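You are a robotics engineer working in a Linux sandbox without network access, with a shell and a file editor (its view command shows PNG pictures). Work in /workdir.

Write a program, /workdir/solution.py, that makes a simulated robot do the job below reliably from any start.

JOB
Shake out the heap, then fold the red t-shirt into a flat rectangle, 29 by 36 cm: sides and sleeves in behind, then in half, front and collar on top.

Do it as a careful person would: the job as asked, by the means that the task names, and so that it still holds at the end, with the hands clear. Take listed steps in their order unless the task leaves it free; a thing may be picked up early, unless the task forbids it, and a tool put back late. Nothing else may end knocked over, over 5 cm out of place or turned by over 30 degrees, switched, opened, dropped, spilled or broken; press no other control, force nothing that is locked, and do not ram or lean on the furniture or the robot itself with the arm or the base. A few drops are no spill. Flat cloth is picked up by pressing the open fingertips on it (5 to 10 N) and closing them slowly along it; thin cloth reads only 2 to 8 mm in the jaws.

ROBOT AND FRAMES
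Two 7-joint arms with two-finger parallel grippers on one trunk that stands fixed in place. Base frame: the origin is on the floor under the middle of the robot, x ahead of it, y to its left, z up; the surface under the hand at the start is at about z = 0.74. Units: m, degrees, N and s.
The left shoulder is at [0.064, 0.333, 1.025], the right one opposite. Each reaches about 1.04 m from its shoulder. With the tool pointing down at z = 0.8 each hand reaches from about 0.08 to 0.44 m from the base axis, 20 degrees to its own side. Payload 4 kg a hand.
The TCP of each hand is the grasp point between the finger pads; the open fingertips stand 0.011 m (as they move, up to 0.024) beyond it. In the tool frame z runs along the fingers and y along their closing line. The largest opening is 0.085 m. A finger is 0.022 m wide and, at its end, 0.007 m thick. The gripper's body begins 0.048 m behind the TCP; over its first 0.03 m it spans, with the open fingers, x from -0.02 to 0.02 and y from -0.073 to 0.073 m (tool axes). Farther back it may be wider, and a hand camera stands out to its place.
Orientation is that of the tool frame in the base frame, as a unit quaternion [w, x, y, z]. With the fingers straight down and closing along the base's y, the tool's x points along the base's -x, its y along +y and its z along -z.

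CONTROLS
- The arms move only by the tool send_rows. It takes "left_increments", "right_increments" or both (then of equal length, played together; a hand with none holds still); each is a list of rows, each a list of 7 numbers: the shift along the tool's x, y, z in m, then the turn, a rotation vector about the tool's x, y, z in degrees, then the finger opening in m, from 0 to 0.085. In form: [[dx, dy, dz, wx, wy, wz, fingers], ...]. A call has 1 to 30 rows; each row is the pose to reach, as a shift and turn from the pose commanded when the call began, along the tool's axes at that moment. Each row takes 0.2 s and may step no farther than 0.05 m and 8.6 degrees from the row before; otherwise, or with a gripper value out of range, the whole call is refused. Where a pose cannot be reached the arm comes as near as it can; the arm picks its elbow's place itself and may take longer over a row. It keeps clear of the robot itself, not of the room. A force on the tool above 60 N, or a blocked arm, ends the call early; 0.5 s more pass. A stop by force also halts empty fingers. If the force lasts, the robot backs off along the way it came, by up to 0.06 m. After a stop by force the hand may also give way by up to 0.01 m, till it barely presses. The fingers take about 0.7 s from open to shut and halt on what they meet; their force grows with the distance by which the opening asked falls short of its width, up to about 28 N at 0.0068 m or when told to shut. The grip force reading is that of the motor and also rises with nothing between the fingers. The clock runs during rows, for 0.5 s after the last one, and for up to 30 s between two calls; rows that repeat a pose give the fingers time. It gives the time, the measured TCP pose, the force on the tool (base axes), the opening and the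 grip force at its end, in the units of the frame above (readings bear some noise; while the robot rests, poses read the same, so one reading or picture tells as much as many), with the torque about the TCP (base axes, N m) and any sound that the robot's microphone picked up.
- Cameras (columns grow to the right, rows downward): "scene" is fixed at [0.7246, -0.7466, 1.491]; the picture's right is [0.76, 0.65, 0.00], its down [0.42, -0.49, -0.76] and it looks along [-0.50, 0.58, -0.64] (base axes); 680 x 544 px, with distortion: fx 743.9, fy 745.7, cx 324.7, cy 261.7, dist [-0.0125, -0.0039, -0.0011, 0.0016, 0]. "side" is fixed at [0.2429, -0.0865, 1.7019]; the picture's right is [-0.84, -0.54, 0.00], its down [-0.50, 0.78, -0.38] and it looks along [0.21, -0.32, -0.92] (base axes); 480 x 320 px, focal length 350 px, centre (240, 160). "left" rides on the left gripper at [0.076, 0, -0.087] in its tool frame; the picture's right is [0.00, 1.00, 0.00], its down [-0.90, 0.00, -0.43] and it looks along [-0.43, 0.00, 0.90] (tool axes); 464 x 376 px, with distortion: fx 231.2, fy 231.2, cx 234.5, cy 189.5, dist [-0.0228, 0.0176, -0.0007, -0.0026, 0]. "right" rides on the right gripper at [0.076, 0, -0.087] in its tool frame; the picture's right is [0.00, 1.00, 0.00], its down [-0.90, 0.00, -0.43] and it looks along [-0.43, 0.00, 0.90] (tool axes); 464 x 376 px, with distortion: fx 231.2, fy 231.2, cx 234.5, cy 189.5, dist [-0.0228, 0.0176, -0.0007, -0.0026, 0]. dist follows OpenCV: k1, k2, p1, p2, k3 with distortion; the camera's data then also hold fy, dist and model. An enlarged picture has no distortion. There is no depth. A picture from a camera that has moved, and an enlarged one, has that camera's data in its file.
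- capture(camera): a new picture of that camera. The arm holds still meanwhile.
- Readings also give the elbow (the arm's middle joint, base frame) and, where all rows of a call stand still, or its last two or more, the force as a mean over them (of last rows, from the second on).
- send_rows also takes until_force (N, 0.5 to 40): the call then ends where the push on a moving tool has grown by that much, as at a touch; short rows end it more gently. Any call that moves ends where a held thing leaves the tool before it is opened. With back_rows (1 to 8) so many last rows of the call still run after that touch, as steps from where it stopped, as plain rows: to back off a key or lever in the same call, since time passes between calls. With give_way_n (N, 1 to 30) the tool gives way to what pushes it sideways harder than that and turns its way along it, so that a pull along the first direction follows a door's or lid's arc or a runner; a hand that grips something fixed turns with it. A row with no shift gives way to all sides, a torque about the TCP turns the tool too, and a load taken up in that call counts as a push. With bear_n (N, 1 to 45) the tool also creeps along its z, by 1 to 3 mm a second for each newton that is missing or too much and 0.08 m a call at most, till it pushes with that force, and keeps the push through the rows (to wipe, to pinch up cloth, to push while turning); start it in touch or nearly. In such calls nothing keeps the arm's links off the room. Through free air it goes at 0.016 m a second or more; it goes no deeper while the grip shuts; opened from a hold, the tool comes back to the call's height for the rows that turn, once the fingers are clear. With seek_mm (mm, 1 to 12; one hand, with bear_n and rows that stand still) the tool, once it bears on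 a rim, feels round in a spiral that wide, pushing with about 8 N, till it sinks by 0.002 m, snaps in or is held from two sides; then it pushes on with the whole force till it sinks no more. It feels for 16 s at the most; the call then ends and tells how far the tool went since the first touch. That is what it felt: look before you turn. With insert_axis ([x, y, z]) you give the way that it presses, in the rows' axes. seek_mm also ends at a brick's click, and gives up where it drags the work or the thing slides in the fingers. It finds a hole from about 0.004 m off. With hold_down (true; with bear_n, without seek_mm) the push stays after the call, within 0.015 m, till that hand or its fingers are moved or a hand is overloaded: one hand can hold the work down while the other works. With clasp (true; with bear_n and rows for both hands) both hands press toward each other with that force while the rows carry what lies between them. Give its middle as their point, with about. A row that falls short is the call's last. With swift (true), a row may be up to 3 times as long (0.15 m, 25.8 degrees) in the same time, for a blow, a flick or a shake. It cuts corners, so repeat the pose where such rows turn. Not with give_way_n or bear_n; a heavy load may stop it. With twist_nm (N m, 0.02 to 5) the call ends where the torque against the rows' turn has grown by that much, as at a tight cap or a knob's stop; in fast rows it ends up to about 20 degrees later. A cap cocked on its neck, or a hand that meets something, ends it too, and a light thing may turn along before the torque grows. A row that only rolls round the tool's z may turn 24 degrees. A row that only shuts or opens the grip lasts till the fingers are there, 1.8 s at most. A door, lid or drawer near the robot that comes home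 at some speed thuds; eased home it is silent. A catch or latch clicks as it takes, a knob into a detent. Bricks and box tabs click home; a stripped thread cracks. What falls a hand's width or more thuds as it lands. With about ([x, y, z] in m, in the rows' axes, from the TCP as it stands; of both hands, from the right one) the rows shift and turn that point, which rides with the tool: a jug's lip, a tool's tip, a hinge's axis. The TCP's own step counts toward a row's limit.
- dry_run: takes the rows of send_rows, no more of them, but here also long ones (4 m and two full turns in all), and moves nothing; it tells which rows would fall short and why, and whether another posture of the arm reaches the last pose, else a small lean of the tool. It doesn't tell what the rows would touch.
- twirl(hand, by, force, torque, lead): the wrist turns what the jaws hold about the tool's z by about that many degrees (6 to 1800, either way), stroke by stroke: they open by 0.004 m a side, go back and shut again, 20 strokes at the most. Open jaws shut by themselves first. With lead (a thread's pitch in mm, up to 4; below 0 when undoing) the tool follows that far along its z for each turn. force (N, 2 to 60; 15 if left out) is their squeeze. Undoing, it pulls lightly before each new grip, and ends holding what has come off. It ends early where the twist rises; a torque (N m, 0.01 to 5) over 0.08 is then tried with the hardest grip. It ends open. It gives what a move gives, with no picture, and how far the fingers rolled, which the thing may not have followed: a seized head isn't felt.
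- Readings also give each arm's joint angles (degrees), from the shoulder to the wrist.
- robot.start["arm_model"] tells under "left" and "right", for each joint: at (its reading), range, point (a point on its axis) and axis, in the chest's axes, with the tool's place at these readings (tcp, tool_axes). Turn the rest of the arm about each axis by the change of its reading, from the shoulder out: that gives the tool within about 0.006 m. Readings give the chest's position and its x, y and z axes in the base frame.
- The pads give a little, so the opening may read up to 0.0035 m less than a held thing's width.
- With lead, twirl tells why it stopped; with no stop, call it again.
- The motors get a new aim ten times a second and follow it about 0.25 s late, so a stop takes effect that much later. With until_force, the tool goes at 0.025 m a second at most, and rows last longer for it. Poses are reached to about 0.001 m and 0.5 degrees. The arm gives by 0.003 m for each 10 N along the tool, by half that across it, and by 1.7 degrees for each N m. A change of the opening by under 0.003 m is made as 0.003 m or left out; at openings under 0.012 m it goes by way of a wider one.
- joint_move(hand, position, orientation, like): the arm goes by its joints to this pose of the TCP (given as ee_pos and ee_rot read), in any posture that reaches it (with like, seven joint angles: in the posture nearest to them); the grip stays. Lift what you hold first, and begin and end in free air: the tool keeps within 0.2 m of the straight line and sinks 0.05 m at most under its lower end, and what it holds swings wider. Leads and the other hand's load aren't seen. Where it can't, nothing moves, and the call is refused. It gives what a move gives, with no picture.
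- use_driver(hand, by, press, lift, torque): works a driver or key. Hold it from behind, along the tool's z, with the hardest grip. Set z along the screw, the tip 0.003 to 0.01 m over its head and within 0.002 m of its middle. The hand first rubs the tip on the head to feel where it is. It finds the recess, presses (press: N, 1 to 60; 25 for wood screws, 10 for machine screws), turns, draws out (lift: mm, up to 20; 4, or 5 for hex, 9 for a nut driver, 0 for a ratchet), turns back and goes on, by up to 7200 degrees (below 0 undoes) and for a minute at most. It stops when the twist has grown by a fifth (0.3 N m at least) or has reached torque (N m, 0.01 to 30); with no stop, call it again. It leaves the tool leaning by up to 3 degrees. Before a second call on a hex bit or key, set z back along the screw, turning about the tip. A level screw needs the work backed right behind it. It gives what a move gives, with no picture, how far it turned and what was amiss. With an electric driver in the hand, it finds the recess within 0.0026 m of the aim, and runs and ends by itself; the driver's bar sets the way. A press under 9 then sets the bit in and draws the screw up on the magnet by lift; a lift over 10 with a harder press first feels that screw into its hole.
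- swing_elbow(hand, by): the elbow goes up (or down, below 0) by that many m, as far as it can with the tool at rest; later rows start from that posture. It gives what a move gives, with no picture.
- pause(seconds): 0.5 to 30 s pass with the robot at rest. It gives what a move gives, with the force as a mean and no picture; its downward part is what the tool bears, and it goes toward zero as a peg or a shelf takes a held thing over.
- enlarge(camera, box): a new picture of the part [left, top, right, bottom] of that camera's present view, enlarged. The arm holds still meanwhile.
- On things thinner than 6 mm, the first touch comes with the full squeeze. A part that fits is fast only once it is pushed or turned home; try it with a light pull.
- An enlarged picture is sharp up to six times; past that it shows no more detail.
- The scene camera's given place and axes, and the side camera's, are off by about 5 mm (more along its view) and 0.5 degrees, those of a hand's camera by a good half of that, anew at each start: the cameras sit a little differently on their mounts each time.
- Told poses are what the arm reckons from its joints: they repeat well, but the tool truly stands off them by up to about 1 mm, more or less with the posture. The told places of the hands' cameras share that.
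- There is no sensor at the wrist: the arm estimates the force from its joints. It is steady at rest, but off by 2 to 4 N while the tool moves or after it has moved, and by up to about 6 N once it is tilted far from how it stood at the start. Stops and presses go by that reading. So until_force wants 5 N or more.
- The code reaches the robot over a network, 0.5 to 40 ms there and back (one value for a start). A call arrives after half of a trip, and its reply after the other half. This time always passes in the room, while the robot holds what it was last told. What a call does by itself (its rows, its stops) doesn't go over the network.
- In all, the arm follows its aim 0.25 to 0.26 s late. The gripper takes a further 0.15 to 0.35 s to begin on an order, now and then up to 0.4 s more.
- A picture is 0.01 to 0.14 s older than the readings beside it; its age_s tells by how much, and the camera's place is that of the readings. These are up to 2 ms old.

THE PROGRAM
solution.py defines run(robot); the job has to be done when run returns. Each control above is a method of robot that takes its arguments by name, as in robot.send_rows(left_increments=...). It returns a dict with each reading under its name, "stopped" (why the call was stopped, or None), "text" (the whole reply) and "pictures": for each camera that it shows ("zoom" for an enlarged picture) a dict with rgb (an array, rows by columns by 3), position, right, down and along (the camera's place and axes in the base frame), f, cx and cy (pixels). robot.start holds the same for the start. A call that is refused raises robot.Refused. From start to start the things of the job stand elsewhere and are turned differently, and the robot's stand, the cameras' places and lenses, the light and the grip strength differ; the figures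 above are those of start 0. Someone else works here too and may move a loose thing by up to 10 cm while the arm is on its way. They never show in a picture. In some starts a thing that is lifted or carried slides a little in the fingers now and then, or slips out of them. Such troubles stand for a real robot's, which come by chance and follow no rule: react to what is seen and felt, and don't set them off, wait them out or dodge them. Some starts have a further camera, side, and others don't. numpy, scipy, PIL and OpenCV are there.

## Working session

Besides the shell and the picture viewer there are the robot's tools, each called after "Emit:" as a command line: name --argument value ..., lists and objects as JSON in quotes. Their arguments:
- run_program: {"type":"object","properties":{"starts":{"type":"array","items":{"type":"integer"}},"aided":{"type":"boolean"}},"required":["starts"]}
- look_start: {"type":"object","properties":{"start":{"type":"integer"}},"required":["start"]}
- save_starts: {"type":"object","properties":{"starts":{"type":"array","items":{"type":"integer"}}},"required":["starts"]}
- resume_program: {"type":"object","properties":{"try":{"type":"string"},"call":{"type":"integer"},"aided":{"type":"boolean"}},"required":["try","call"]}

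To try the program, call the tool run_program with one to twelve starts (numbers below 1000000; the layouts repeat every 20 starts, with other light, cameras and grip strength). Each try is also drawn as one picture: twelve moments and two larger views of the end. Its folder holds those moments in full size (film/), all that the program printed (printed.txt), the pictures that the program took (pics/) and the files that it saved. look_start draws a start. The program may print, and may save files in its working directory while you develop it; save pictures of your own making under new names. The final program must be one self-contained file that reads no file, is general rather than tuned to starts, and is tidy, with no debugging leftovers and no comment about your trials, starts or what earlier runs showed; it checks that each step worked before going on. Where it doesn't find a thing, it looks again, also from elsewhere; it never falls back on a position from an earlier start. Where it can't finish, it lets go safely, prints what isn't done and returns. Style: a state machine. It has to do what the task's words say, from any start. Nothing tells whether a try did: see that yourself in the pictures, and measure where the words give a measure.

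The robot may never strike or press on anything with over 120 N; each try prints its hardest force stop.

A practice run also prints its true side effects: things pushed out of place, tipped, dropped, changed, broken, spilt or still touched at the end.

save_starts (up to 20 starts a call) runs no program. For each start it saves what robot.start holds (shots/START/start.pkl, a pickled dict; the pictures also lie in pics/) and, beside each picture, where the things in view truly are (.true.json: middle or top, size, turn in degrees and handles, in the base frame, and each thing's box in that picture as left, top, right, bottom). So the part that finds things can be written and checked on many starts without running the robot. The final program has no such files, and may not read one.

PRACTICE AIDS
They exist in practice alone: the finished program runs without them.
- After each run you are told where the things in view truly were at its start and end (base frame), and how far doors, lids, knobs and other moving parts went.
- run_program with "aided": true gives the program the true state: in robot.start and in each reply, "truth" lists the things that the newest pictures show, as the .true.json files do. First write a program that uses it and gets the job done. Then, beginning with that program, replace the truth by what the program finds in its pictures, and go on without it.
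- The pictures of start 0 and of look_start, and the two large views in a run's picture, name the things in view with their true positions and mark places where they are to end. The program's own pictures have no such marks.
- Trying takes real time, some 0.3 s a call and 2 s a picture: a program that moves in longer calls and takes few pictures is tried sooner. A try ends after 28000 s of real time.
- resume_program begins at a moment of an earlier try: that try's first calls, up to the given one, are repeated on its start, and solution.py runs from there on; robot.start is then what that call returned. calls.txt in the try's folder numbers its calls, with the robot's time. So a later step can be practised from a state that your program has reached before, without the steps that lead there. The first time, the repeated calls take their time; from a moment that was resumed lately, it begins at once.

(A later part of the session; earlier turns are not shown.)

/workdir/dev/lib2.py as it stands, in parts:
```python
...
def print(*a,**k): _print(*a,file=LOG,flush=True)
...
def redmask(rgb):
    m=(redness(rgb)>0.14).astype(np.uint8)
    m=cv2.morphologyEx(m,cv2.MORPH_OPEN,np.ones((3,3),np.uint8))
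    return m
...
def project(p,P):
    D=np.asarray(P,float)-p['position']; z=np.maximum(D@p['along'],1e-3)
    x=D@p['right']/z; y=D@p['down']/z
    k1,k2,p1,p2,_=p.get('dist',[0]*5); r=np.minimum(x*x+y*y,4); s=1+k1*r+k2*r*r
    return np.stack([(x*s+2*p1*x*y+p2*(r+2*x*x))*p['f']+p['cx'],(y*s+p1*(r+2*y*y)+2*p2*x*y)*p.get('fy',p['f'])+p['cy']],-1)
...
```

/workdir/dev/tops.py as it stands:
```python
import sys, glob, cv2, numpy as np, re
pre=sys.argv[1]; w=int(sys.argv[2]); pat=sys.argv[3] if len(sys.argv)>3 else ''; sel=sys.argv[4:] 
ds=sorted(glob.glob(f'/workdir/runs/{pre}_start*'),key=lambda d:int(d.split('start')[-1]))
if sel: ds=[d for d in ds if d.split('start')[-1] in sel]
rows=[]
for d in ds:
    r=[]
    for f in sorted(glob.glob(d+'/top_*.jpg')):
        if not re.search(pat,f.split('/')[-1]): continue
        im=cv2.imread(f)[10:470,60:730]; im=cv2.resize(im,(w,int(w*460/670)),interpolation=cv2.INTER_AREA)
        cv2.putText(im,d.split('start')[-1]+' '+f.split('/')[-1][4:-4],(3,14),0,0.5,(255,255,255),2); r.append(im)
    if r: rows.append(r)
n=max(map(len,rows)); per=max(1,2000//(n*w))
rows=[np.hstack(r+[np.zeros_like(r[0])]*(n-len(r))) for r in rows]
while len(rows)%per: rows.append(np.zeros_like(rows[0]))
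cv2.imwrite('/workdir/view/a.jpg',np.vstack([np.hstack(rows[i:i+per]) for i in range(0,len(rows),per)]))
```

```bash
cd /workdir; cut -c1-215 runs/005_start1/log.txt | sed 's/ F\[[^]]*\]//g' | sed -n '1,200p' | grep -v "^\[\] \|release" | cut -c1-190; python3 dev/tops.py 005 330 'rope|heap' 1 2 5 6 10 11
```

```text
jm left 8.2 [-16.7, 0.4, -21.8, 83.2, 2.2, 71.6, -5.2]
jm right 7.6 [-4.5, 0.1, -9.7, 83.7, 2.2, 71.4, -5.7]
[look] rows 3 sim 1.1 real 3 t 16.9 | l [0.36, 0.1693, 1.3792] o0.0853 q[-9, -9, -33, 58, 2, 99, -11] | r [0.3596, -0.2497, 1.3808] o0.0853 q[-1, -13, -13, 61, 0, 99, -4]
   TRUTH heap [[0.363, -0.125, 0.742], [0.395, -0.145, 0.742], [0.36, -0.254, 0.76], [0.372, -0.211, 0.743]] neck [0.511, -0.165, 0.829] open 0.11 top 0.887
area 0.04159600000000001
[down] rows 9 sim 2.6 real 17 t 19.5 | l [0.372, -0.081, 0.7749] o0.0504 q[31, 53, -38, 91, 40, 50, -42]
[pinch] rows 7 sim 3.5 real 78 t 23.0 | l [0.3723, -0.0819, 0.7706] o0.0088 q[31, 54, -38, 90, 40, 50, -42]
[hang] rows 11 sim 3.2 real 108 t 26.2 | l [0.4724, -0.159, 1.6756] o0.0081 q[24, 17, -52, 37, 39, 35, -16] | r [0.3596, -0.5508, 1.2995] o0.0853 q[-6, -1, 56, 69, -31, 102, 68]
[shake] rows 8 sim 3.7 real 73 t 29.9 | l [0.4723, -0.1586, 1.6757] o0.0081 q[36, 14, -25, 38, 18, 32, -8]
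   TRUTH hang [[0.505, -0.175, 1.646], [0.545, -0.14, 1.314], [0.499, -0.194, 1.103], [0.535, -0.17, 1.383]] neck [0.438, -0.231, 1.237] open 0.07 top 1.715
[rope] rows 12 sim 3.7 real 118 t 33.6 | l [0.4765, 0.3787, 0.8001] o0.0075 q[-8, 35, -1, 111, 1, 34, 0] | r [0.3598, -0.2998, 1.3001] o0.0853 q[-4, -18, -6, 81, -2, 87, 0]
   TRUTH rope [[0.464, 0.365, 0.742], [0.501, 0.05, 0.743], [0.476, -0.086, 0.741], [0.528, 0.083, 0.747]] neck [0.411, -0.046, 0.743] open 0.22 top 0.815
area 0.073408
L 0.5156630101141636
[down] rows 11 sim 2.8 real 71 t 36.4 | r [0.498, -0.1166, 0.7713] o0.0504 q[19, 45, -10, 97, 12, 40, 79]
[pinch] rows 7 sim 7.9 real 175 t 44.3 | r [0.4996, -0.1164, 0.7677] o0.0068 q[20, 45, -10, 98, 12, 38, 78]
span 0.4959894454522193
[hang] rows 11 sim 3.2 real 68 t 50.7 | l [0.3623, 0.3908, 1.3009] o0.0853 q[-15, -16, 12, 80, -18, 91, 38] | r [0.4777, -0.0005, 1.6766] o0.0068 q[47, 2, 10, 39, -4, 50, 2]
[shake] rows 8 sim 3.4 real 65 t 54.1 | r [0.4787, -0.001, 1.6747] o0.0068 q[42, 2, 5, 40, -2, 49, 1]
   TRUTH hang [[0.567, 0.015, 1.032], [0.468, 0.06, 1.165], [0.488, 0.006, 1.633], [0.487, 0.09, 1.282]] neck [0.446, 0.043, 1.639] open 0.06 top 1.708
[rope] rows 12 sim 3.1 real 75 t 57.2 | l [0.36, 0.1393, 1.3] o0.0853 q[-17, -14, -38, 75, -5, 86, -7] | r [0.4698, -0.5351, 0.7975] o0.0065 q[-8, 41, 28, 104, -28, 43, 25]
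   TRUTH rope [[0.618, -0.07, 0.742], [0.458, -0.1, 0.749], [0.454, -0.485, 0.762], [0.562, -0.15, 0.798]] neck [0.478, -0.484, 0.786] open 0.21 top 0.828
area 0.07302
L 0.47870789632091937
[down] rows 10 sim 3.2 real 69 t 60.4 | l [0.6016, -0.0988, 0.7732] o0.0504 q[27, 74, -46, 38, 45, 78, 64]
[pinch] rows 7 sim 8.7 real 200 t 69.1 | l [0.6025, -0.0995, 0.7664] o0.0044 q[26, 75, -46, 40, 45, 76, 63]
span 0.45491966323736766
[hang] rows 12 sim 3.1 real 73 t 74.4 | l [0.4729, -0.1649, 1.6743] o0.0039 q[29, 17, -44, 35, 33, 36, -13] | r [0.363, -0.5504, 1.3012] o0.0853 q[-18, 0, 44, 68, -32, 102, 67]
[shake] rows 8 sim 3.5 real 51 t 77.9 | l [0.4739, -0.1657, 1.6727] o0.0039 q[35, 15, -28, 37, 19, 33, -8]
   TRUTH hang [[0.482, -0.185, 1.647], [0.413, -0.143, 1.266], [0.429, -0.188, 0.934], [0.475, -0.178, 1.158]] neck [0.552, -0.17, 1.003] open 0.08 top 1.696
[rope] rows 12 sim 3.8 real 62 t 81.7 | l [0.4725, 0.3764, 0.8003] o0.0039 q[-9, 35, -2, 112, 2, 33, -2] | r [0.3601, -0.3013, 1.3007] o0.0853 q[-12, -19, -9, 81, -6, 88, 4]
   TRUTH rope [[0.448, 0.366, 0.782], [0.391, 0.009, 0.742], [0.431, -0.16, 0.741], [0.467, -0.064, 0.741]] neck [0.562, -0.121, 0.742] open 0.27 top 0.825
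area 0.088052
L 0.6489829042432474
[down] rows 9 sim 3.1 real 42 t 84.8 | r [0.4943, -0.251, 0.7727] o0.0504 q[4, 41, -10, 107, 12, 34, -98]
[pinch] rows 7 sim 7.9 real 128 t 92.7 | r [0.4965, -0.2508, 0.7668] o0.006 q[3, 42, -10, 107, 12, 32, -97]
span 0.6286483516243401
[lift2] rows 10 sim 4.1 real 81 t 96.8 | l [0.4717, 0.2746, 1.389] o0.0039 q[1, -25, -2, 98, -8, 37, 7] | r [0.4747, -0.3504, 1.3868] o0.0052 q[-36, -26, -13, 98, -32, 42, 27]
[shake] rows 8 sim 4.5 real 70 t 101.3 | l [0.4716, 0.275, 1.3887] o0.0039 q[-10, -25, -7, 98, -20, 38, 17] | r [0.4749, -0.3501, 1.3871] o0.0052 q[-36, -26, -13, 98, -32, 42, 2
   TRUTH hang2 [[0.477, 0.267, 1.358], [0.457, 0.084, 0.996], [0.561, -0.372, 1.249], [0.48, -0.047, 0.973]] neck [0.515, -0.315, 1.245] open 0.18 top 1.414
[lay] rows 14 sim 5.9 real 93 t 107.2 | l [0.8684, 0.2735, 0.7852] o0.0039 q[5, 62, 2, 68, -7, 10, 6] | r [0.8694, -0.3536, 0.7865] o0.0052 q[-7, 62, -11, 68, 38, 12, -30]
[open] rows 1 sim 2.1 real 27 t 109.3 | l [0.8686, 0.2737, 0.7843] o0.0499 q[5, 62, 2, 68, -7, 10, 6] | r [0.8696, -0.354, 0.7856] o0.0497 q[-7, 62, -11, 68, 37, 12, -30]
[look] rows 10 sim 2.8 real 18 t 112.1 | l [0.3609, 0.1688, 1.3809] o0.0848 q[28, -8, -8, 58, 11, 100, -18] | r [0.358, -0.25, 1.3784] o0.0853 q[-38, -16, -28, 61, -16, 100, 8]
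   TRUTH laid [[0.856, 0.28, 0.762], [0.523, 0.088, 0.742], [0.774, -0.381, 0.741], [0.498, -0.05, 0.743]] neck [0.767, -0.319, 0.742] open 0.48 top 0.79
area 0.160124
[down] rows 11 sim 5.1 real 24 t 117.2 | l [0.8516, 0.2661, 0.7693] o0.0499 q[2, 71, 4, 38, -18, 53, 38] | r [0.5351, 0.0837, 0.7735] o0.0504 q[-120, -68, -125, 61, -52, 74, -34]
[pinch] rows 7 sim 8.9 real 159 t 126.1 | l [0.8559, 0.2599, 0.7685] o0.0044 q[2, 72, 4, 37, -18, 53, 38] | r [0.5368, 0.0848, 0.7665] o0.0044 q[-120, -69, -125, 61, -53, 73, -34]
[lift2] rows 13 sim 4.4 real 90 t 130.5 | l [0.4733, 0.1799, 1.5817] o0.0029 q[35, -6, 10, 44, 6, 73, -2] | r [0.4724, -0.2589, 1.5849] o0.0044 q[-103, 11, -141, 44, 31, 76, -1
   short left 0.013 0.9 [0.47 0.19 1.59]
   short right 0.012 1.2 [ 0.47 -0.27  1.59]
[shake] rows 8 sim 3.7 real 46 t 134.2 | l [0.4739, 0.1804, 1.5821] o0.0029 q[34, -6, 10, 44, 5, 73, -2] | r [0.4724, -0.2586, 1.5855] o0.0044 q[-91, 12, -137, 43, 38, 79, -14
   TRUTH hang2 [[0.502, 0.17, 1.566], [0.485, -0.256, 1.57], [0.51, -0.232, 1.04], [0.451, 0.177, 1.023]] neck [0.437, -0.074, 0.916] open 0.13 top 1.602
[lay] rows 14 sim 7.7 real 95 t 141.9 | l [0.8735, 0.1912, 0.7934] o0.0031 q[12, 62, 7, 65, -26, 13, 22] | r [0.8737, -0.2599, 0.7933] o0.0044 q[-171, -62, -166, 67, -50, 16, 4
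   short right 0.014 1.3 [ 0.87  -0.27   0.785]
[open] rows 1 sim 4.3 real 38 t 146.2 | l [0.8686, 0.1744, 0.7949] o0.0499 q[12, 62, 5, 66, -26, 13, 23] | r [0.8713, -0.2454, 0.7971] o0.0507 q[-171, -62, -166, 67, -50, 17, 4
   short left 0.018 1.6 [0.874 0.191 0.793]
   short right 0.015 2.2 [ 0.874 -0.26   0.793]
[look] rows 10 sim 3.7 real 6 t 149.9 | l [0.3683, 0.2044, 1.3747] o0.0848 q[37, -10, 5, 61, 10, 98, -14] | r [0.362, -0.2791, 1.371] o0.0853 q[-125, 16, -155, 64, 18, 99, -14]
   short left 0.036 0.3 [0.36 0.17 1.38]
   short right 0.031 0.5 [ 0.36 -0.25  1.38]
   TRUTH laid2 [[0.891, 0.152, 0.756], [0.882, -0.232, 0.757], [0.405, -0.219, 0.758], [0.378, 0.212, 0.747]] neck [0.308, -0.07, 0.742] open 0.71 top 0.796
area 0.240348
```

View /workdir/view/a.jpg

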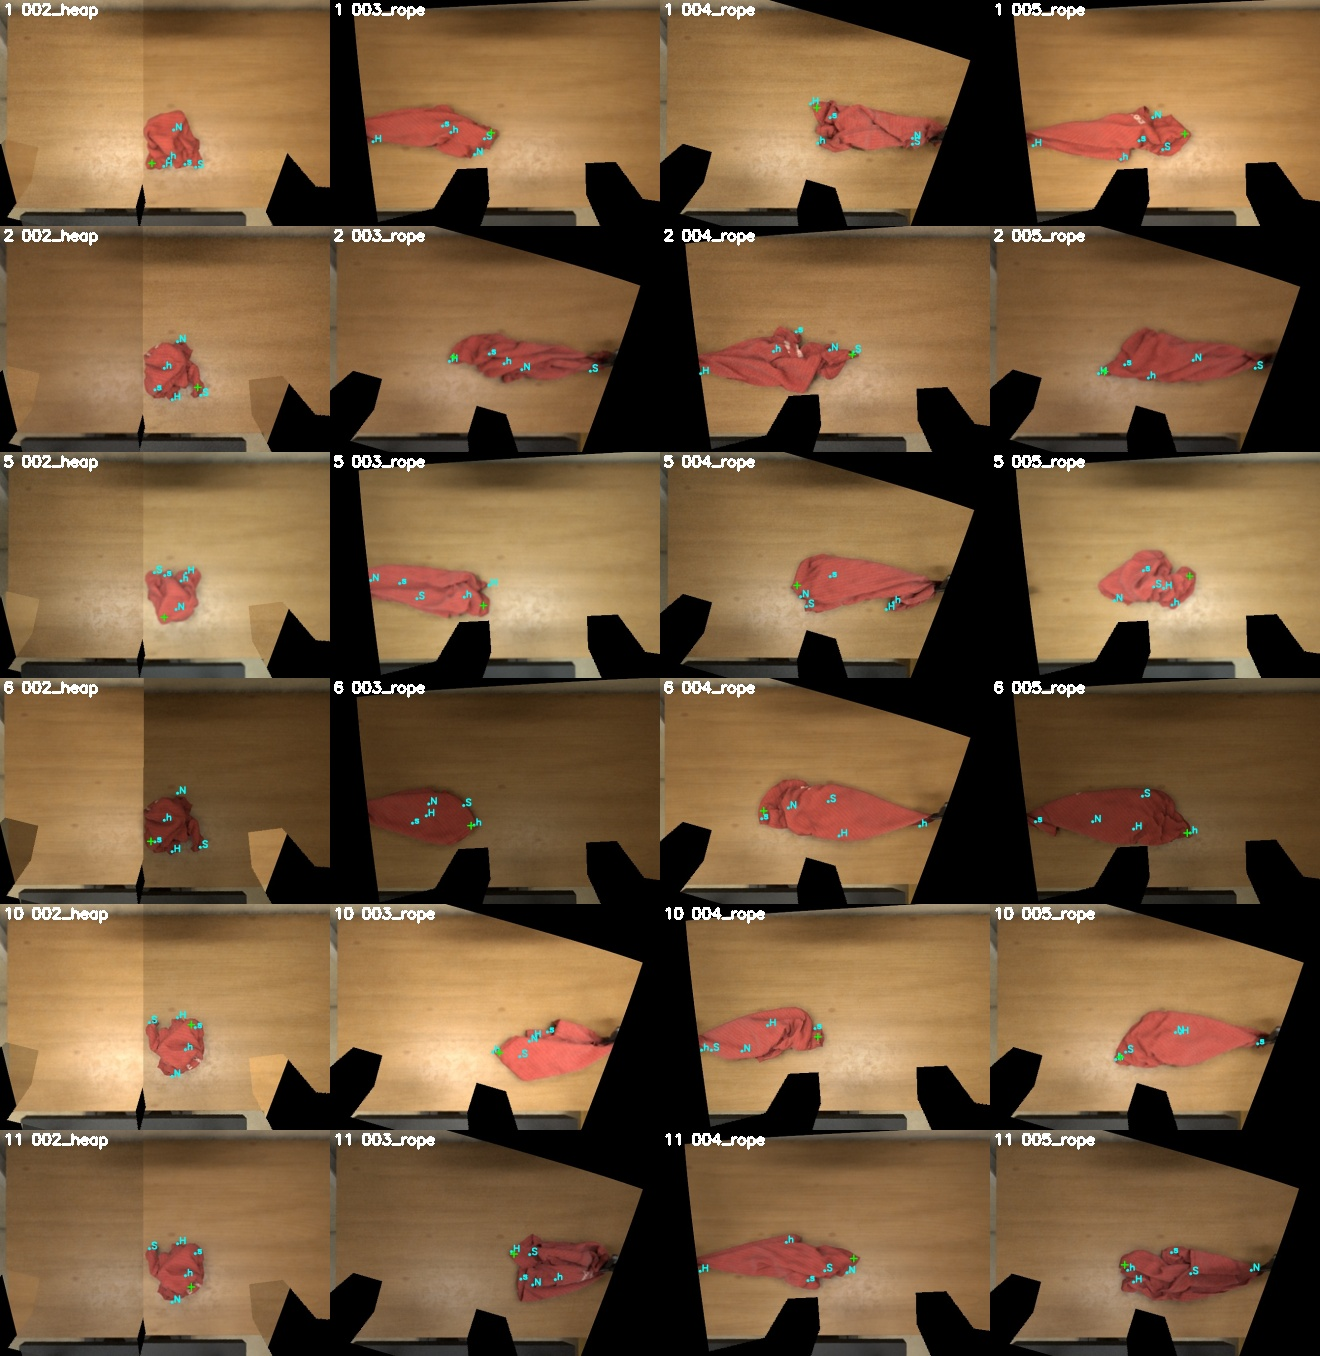

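```bash
cd /workdir; cat > /tmp/t.py <<'E'
exec(open('dev/lib2.py').read())
import glob
def hi(d,lo,hi_,res=0.001,box=(0.25,0.97,-0.42,0.33)):
    fs=sorted(glob.glob(d+'/snap*.pkl'))[lo:hi_]; ps=[pickle.load(open(f,'rb'))['pic'] for f in fs]
    xs=np.arange(box[1],box[0],-res); ys=np.arange(box[3],box[2],-res); Y,X=np.meshgrid(ys,xs); P=np.dstack([X,Y,np.full_like(X,0.745)])
    out=np.zeros(X.shape+(3,),np.uint8); best=np.zeros(X.shape)
    for i,p in enumerate(ps):
        uv=project(p,P).astype(np.float32); H,W=p['rgb'].shape[:2]
        im=cv2.remap(p['rgb'],uv[...,0],uv[...,1],cv2.INTER_CUBIC)
        ok=(uv[...,0]>1)&(uv[...,0]<W-2)&(uv[...,1]>1)&(uv[...,1]<H-2)&(im.sum(2)>100)
        D=P-p['position']; w=ok*p['f']*(-D[...,2]/np.linalg.norm(D,axis=2))
        k=w>best; out[k]=im[k]; best[k]=w[k]
    out=out[...,::-1].copy()
    for x in np.arange(0.3,1,0.1):
        for y in np.arange(-0.4,0.35,0.1): cv2.drawMarker(out,(int((box[3]-y)/res),int((box[1]-x)/res)),(255,255,255),0,6,1)
    return out
a=[hi('runs/005_start7',-8,None),hi('runs/005_start1',-8,None),hi('runs/005_start19',-8,None),hi('runs/005_start2',6,14)]
cv2.imwrite('view/a.jpg',np.vstack([np.hstack(a[:2]),np.hstack(a[2:])]),[1,92])
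E
python3 /tmp/t.py; grep -h "STOPPED" runs/005*/log.txt | cut -c1-110;  grep -B2 -A3 "STOPPED" runs/005_start5/log.txt | cut -c1-140
```

```text
STOPPED  stopped in row 8 (right hand): the held thing left the tool; the commanded pose is now the measured o
STOPPED  stopped in row 9 (left hand): the arm was blocked; the commanded pose is now the measured one
STOPPED  stopped in row 2 (left hand): the arm was blocked; the commanded pose is now the measured one
STOPPED  stopped in row 6 (left hand): the arm was blocked; the commanded pose is now the measured one
STOPPED  stopped in row 8 (left hand): the held thing left the tool; the commanded pose is now the measured on
STOPPED  stopped in row 5 (left hand): the held thing left the tool; the commanded pose is now the measured on
[] rows 2 sim 1.7 real 25 t 80.3 | r [0.4715, -0.5394, 0.95] F[0.7, -0.8, -0.1] o0.0603 q[-13, 26, 21, 92, -10, 63, 10]
[hang] rows 11 sim 3.6 real 61 t 83.9 | l [0.474, -0.1654, 1.6743] F[-1.6, -0.9, -1.3] o0.0048 q[30, 16, -39, 37, 30, 34, -13] | r [0.3609, 
STOPPED  stopped in row 8 (left hand): the held thing left the tool; the commanded pose is now the measured one
[shake] rows 8 sim 3.6 real 69 t 87.5 | l [0.4738, -0.1655, 1.6744] F[-1.4, 1.4, -1.8] o0.0 q[37, 14, -24, 37, 18, 32, -8]
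   TRUTH hang [[0.486, -0.165, 0.741], [0.418, -0.199, 0.742], [0.489, -0.126, 0.749], [0.55, -0.091, 0.778]] neck [0.447, -0.086, 0.986] op
[rope] rows 12 sim 3.7 real 43 t 91.2 | l [0.4702, 0.3789, 0.8007] F[-2.7, -0.4, -1.9] o0.0 q[-7, 34, 0, 112, 0, 34, 0] | r [0.3593, -0.3003
--
[down] rows 12 sim 4.8 real 16 t 124.0 | l [0.752, -0.3132, 0.7651] F[-2.1, 3.1, 5.5] o0.0504 q[21, 101, -78, 28, 16, 19, 74] | r [0.7394, -
[pinch] rows 7 sim 7.5 real 193 t 131.5 | l [0.7533, -0.3189, 0.7659] F[-6.5, 1.5, 7.1] o0.0081 q[23, 101, -79, 25, 16, 20, 75] | r [0.7403,
STOPPED  stopped in row 5 (left hand): the held thing left the tool; the commanded pose is now the measured one
[lift2] rows 14 sim 2.7 real 63 t 134.2 | l [0.5588, 0.0315, 0.9248] F[-1.4, 0.9, 0.4] o0.0 q[22, 28, -6, 101, -12, 24, 15] | r [0.554, -0.3
   short left 0.69 45.8 [0.47 0.19 1.59]
   short right 0.669 69.4 [ 0.47 -0.27  1.59]
```

View /workdir/view/a.jpg

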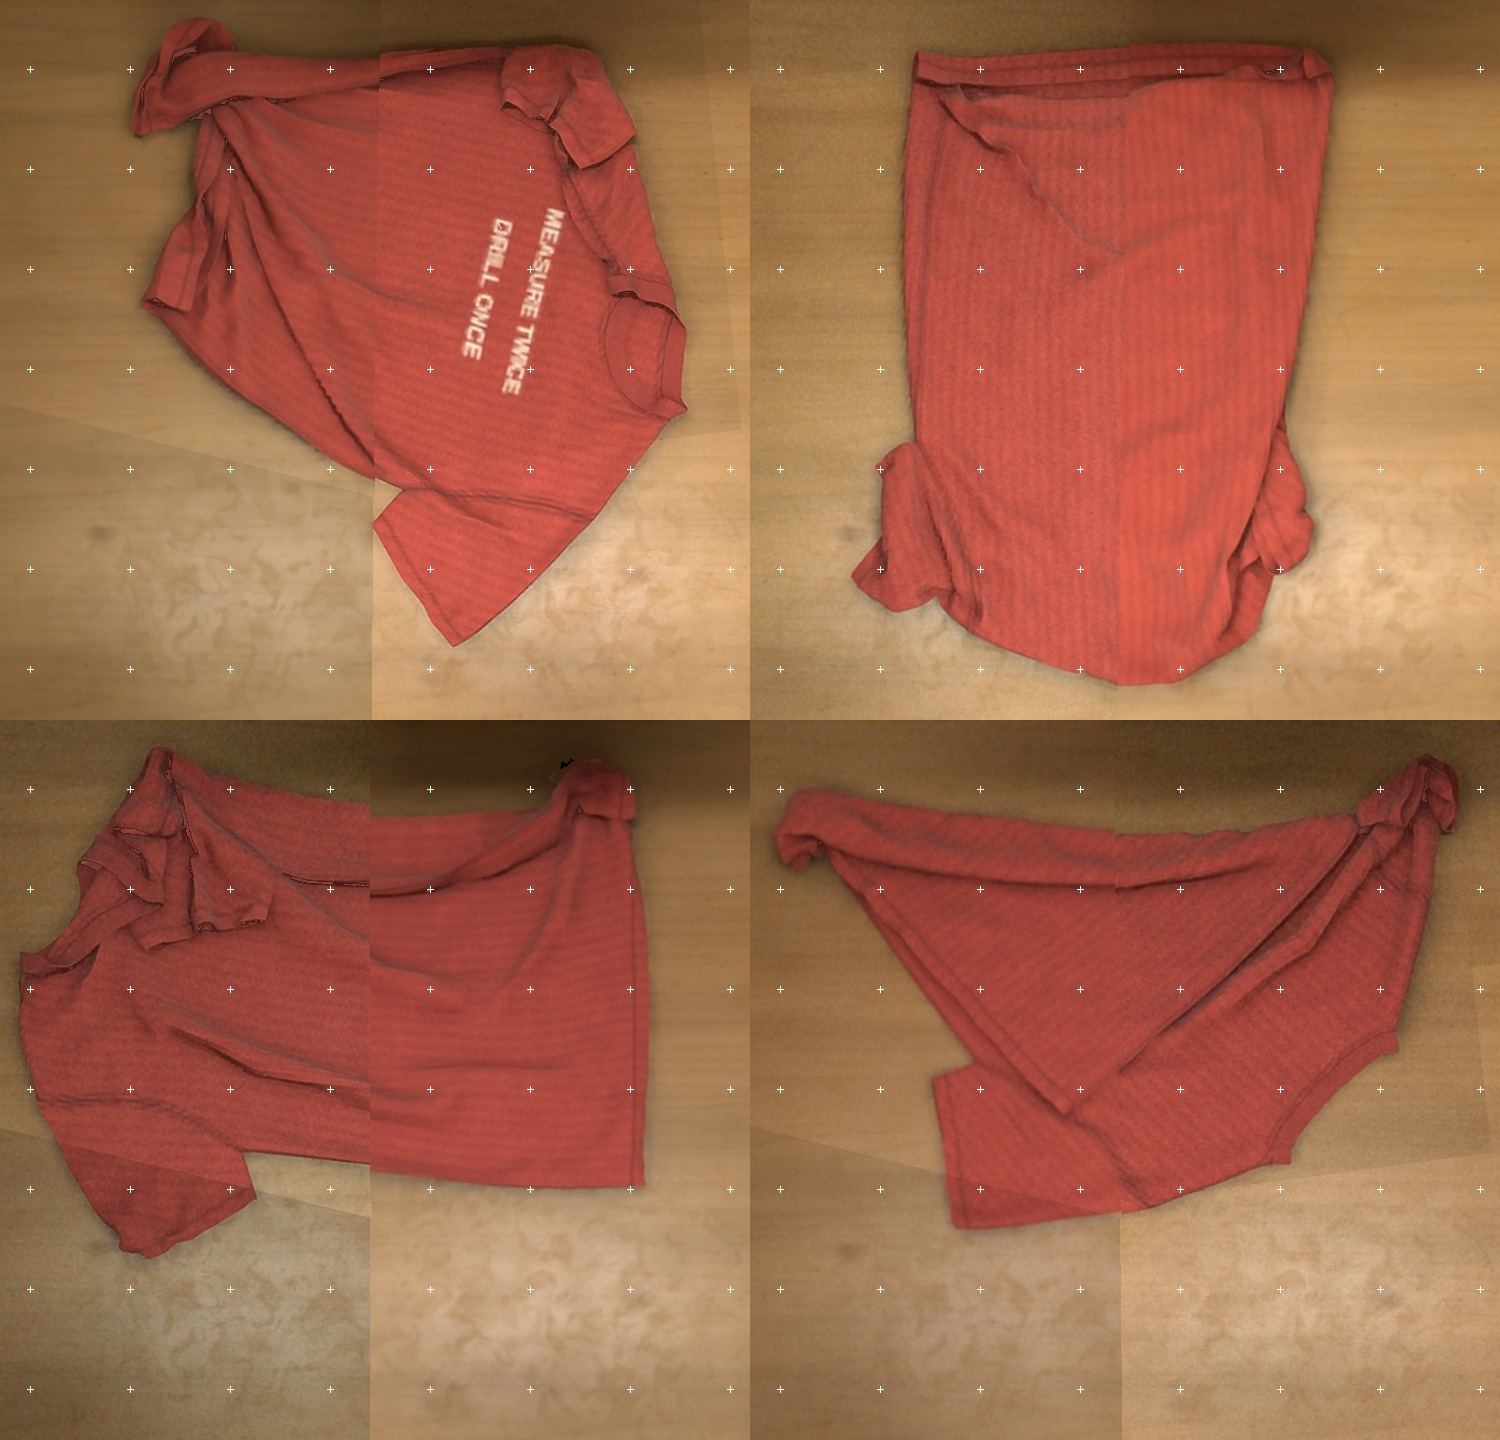

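```bash
cd /workdir; for s in 1 2 3 4 6 7 10 19; do grep lift2 runs/005_start$s/log.txt | sed 's/ q\[[^]]*\]//g; s/rows.*real [0-9]*//' | cut -c1-150; done; grep -A1 -B1 STOPPED runs/005_start11/log.txt | cut -c1-260 | grep -v TRUTH | head -8
cat > /tmp/t.py <<'E'
exec(open('dev/lib2.py').read())
import glob
def hi(d,lo,hi_,res=0.002,box=(0.2,1.0,-0.5,0.4)):
    fs=sorted(glob.glob(d+'/snap*.pkl'))[lo:hi_]; ps=[pickle.load(open(f,'rb'))['pic'] for f in fs]
    xs=np.arange(box[1],box[0],-res); ys=np.arange(box[3],box[2],-res); Y,X=np.meshgrid(ys,xs); P=np.dstack([X,Y,np.full_like(X,0.745)])
    out=np.zeros(X.shape+(3,),np.uint8); best=np.zeros(X.shape); Z=np.zeros(X.shape,complex); E=np.zeros(X.shape)
    for i,p in enumerate(ps):
        uv=project(p,P).astype(np.float32); H,W=p['rgb'].shape[:2]
        im=cv2.remap(cv2.GaussianBlur(p['rgb'],(0,0),0.7) if p['f']>300 else p['rgb'],uv[...,0],uv[...,1],cv2.INTER_CUBIC,borderMode=cv2.BORDER_REPLICATE)
        ok=(uv[...,0]>1)&(uv[...,0]<W-2)&(uv[...,1]>1)&(uv[...,1]<H-2)&(im.sum(2)>100)
        D=P-p['position']; w=ok*p['f']*(-D[...,2]/np.linalg.norm(D,axis=2))
        k=w>best; out[k]=im[k]; best[k]=w[k]
    return out
a=[]
for s in (1,2,3,4,6,11,19,0):
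    im=hi(f'runs/005_start{s}',6,14); m=redmask(im)
    f=im.astype(np.float32); L=np.log(f[...,0]+5)-np.log(f[...,1]+5)*0
    if s==1:
        for nm,g in (('R',np.log(f[...,0]+5)),('G',np.log(f[...,1]+5)),('R/G',np.log(f[...,0]+5)-np.log(f[...,1]+5))):
            g=hi('runs/005_start1',-8,None).astype(np.float32); g={'R':np.log(g[...,0]),'G':np.log(g[...,1]),'R/G':np.log(g[...,0]/g[...,1])}[nm][130:230,150:250].mean(0); g-=cv2.GaussianBlur(g[None],(0,0),5)[0]
            F=np.abs(np.fft.rfft(g*np.hanning(100),400)); print(nm,400*2/np.argmax(F),g.std())
    L=np.log(f[...,0]+5)-np.log(f[...,1]+5)
    B=cv2.GaussianBlur(L,(0,0),1)-cv2.GaussianBlur(L,(0,0),3)
    a.append(np.clip(128+B*m*5000,0,255).astype(np.uint8))
cv2.imwrite('view/a.jpg',np.vstack([np.hstack(a[:4]),np.hstack(a[4:])]),[1,92])
E
python3 /tmp/t.py
```

```text
[lift2]  t 96.8 | l [0.4717, 0.2746, 1.389] F[-0.9, -1.7, -2.4] o0.0039 | r [0.4747, -0.3504, 1.3868] F[0.6, 0.6, -3.0] o0.0052
[lift2]  t 130.5 | l [0.4733, 0.1799, 1.5817] F[-0.8, -11.7, -2.5] o0.0029 | r [0.4724, -0.2589, 1.5849] F[1.2, 9.4, -3.8] o0.0044
[lift2]  t 90.4 | l [0.4698, 0.265, 1.3899] F[3.0, 2.2, -0.4] o0.0044 | r [0.4702, -0.3459, 1.3904] F[3.1, 0.4, 0.7] o0.004
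[lift2]  t 119.6 | l [0.4759, 0.1901, 1.588] F[1.4, 1.1, 1.8] o0.004 | r [0.4754, -0.2678, 1.5866] F[2.1, 1.2, 2.3] o0.004
[lift2]  t 91.2 | l [0.4698, 0.2546, 1.3873] F[4.4, 0.3, 0.7] o0.0033 | r [0.4711, -0.3339, 1.3857] F[-2.2, -2.3, 0.3] o0.0048
[lift2]  t 123.1 | l [0.4739, 0.1731, 1.5801] F[3.7, -15.8, -0.3] o0.0059 | r [0.4704, -0.2553, 1.5869] F[-0.4, 13.4, 0.3] o0.0041
[lift2]  t 100.1 | l [0.4719, 0.2183, 1.3852] F[-1.7, 0.2, -0.1] o0.0047 | r [0.4733, -0.3003, 1.388] F[-1.1, 2.1, 1.1] o0.004
[lift2]  t 129.7 | l [0.4745, 0.1799, 1.5848] F[-1.3, -11.5, -0.2] o0.0058 | r [0.4729, -0.2576, 1.587] F[-1.2, 14.5, -2.1] o0.0032
[lift2]  t 101.1 | l [0.4685, 0.2816, 1.3901] F[0.9, -2.8, -1.9] o0.004 | r [0.4712, -0.3624, 1.3887] F[-3.2, 2.1, -0.8] o0.002
[lift2]  t 134.9 | l [0.4725, 0.1846, 1.5866] F[-0.5, -6.2, -1.8] o0.0044 | r [0.4757, -0.2605, 1.5873] F[-2.1, 5.4, -0.9] o0.0028
[lift2]  t 96.7 | l [0.4731, 0.2686, 1.3846] F[-0.9, -2.3, -2.7] o0.0052 | r [0.4706, -0.3489, 1.3883] F[-1.7, -1.6, -0.1] o0.0041
[lift2]  t 131.5 | l [0.4777, 0.1917, 1.5849] F[0.5, -3.3, -4.5] o0.0063 | r [0.4742, -0.2696, 1.5862] F[-1.9, -0.1, -0.4] o0.003
[lift2]  t 95.7 | l [0.4683, 0.2334, 1.3866] F[-0.8, 0.3, 1.3] o0.0045 | r [0.4719, -0.3166, 1.3891] F[1.7, 1.6, 0.9] o0.006
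[lift2]  t 126.5 | l [0.4735, 0.1781, 1.5836] F[-0.1, -5.6, 2.5] o0.0063 | r [0.4734, -0.2609, 1.5847] F[-0.6, 5.8, -1.2] o0.0039
[lift2]  t 94.8 | l [0.4696, 0.2268, 1.387] F[0.5, 0.4, -0.1] o0.004 | r [0.4702, -0.3043, 1.3899] F[-1.8, 0.6, 3.5] o0.006
[lift2]  t 125.2 | l [0.4761, 0.1851, 1.5851] F[1.8, -0.5, 0.3] o0.0044 | r [0.4763, -0.2709, 1.5887] F[1.2, 1.1, 0.8] o0.0064
   short right 0.029 0.8 [0.832 0.197 0.763]
STOPPED  stopped in row 9 (left hand): the arm was blocked; the commanded pose is now the measured one
[lift2] rows 15 sim 3.7 real 63 t 139.7 | l [0.4567, 0.0997, 1.004] F[0.8, -20.0, -0.4] o0.0025 q[33, 14, 16, 103, -23, 54, 12] | r [0.4896, -0.1941, 0.9944] F[1.0, 18.3, -0.2] o0.0053 q[-115, -34, -94, 104, -52, 71, 44]
--
   short right 0.601 55.9 [ 0.47 -0.27  1.59]
STOPPED  stopped in row 2 (left hand): the arm was blocked; the commanded pose is now the measured one
[shake] rows 8 sim 1.1 real 17 t 140.8 | l [0.4063, 0.105, 1.0019] F[0.6, -17.9, -1.5] o0.0025 q[34, 13, 16, 103, -21, 62, 4] | r [0.4454, -0.187, 0.9883] F[0.8, 19.7, 1.2] o0.0025 q[-113, -36, -91, 104, -49, 79, 41]
--
R 12.5 0.010108438
G 12.5 0.0120602995
R/G 80.0 0.00414834
```

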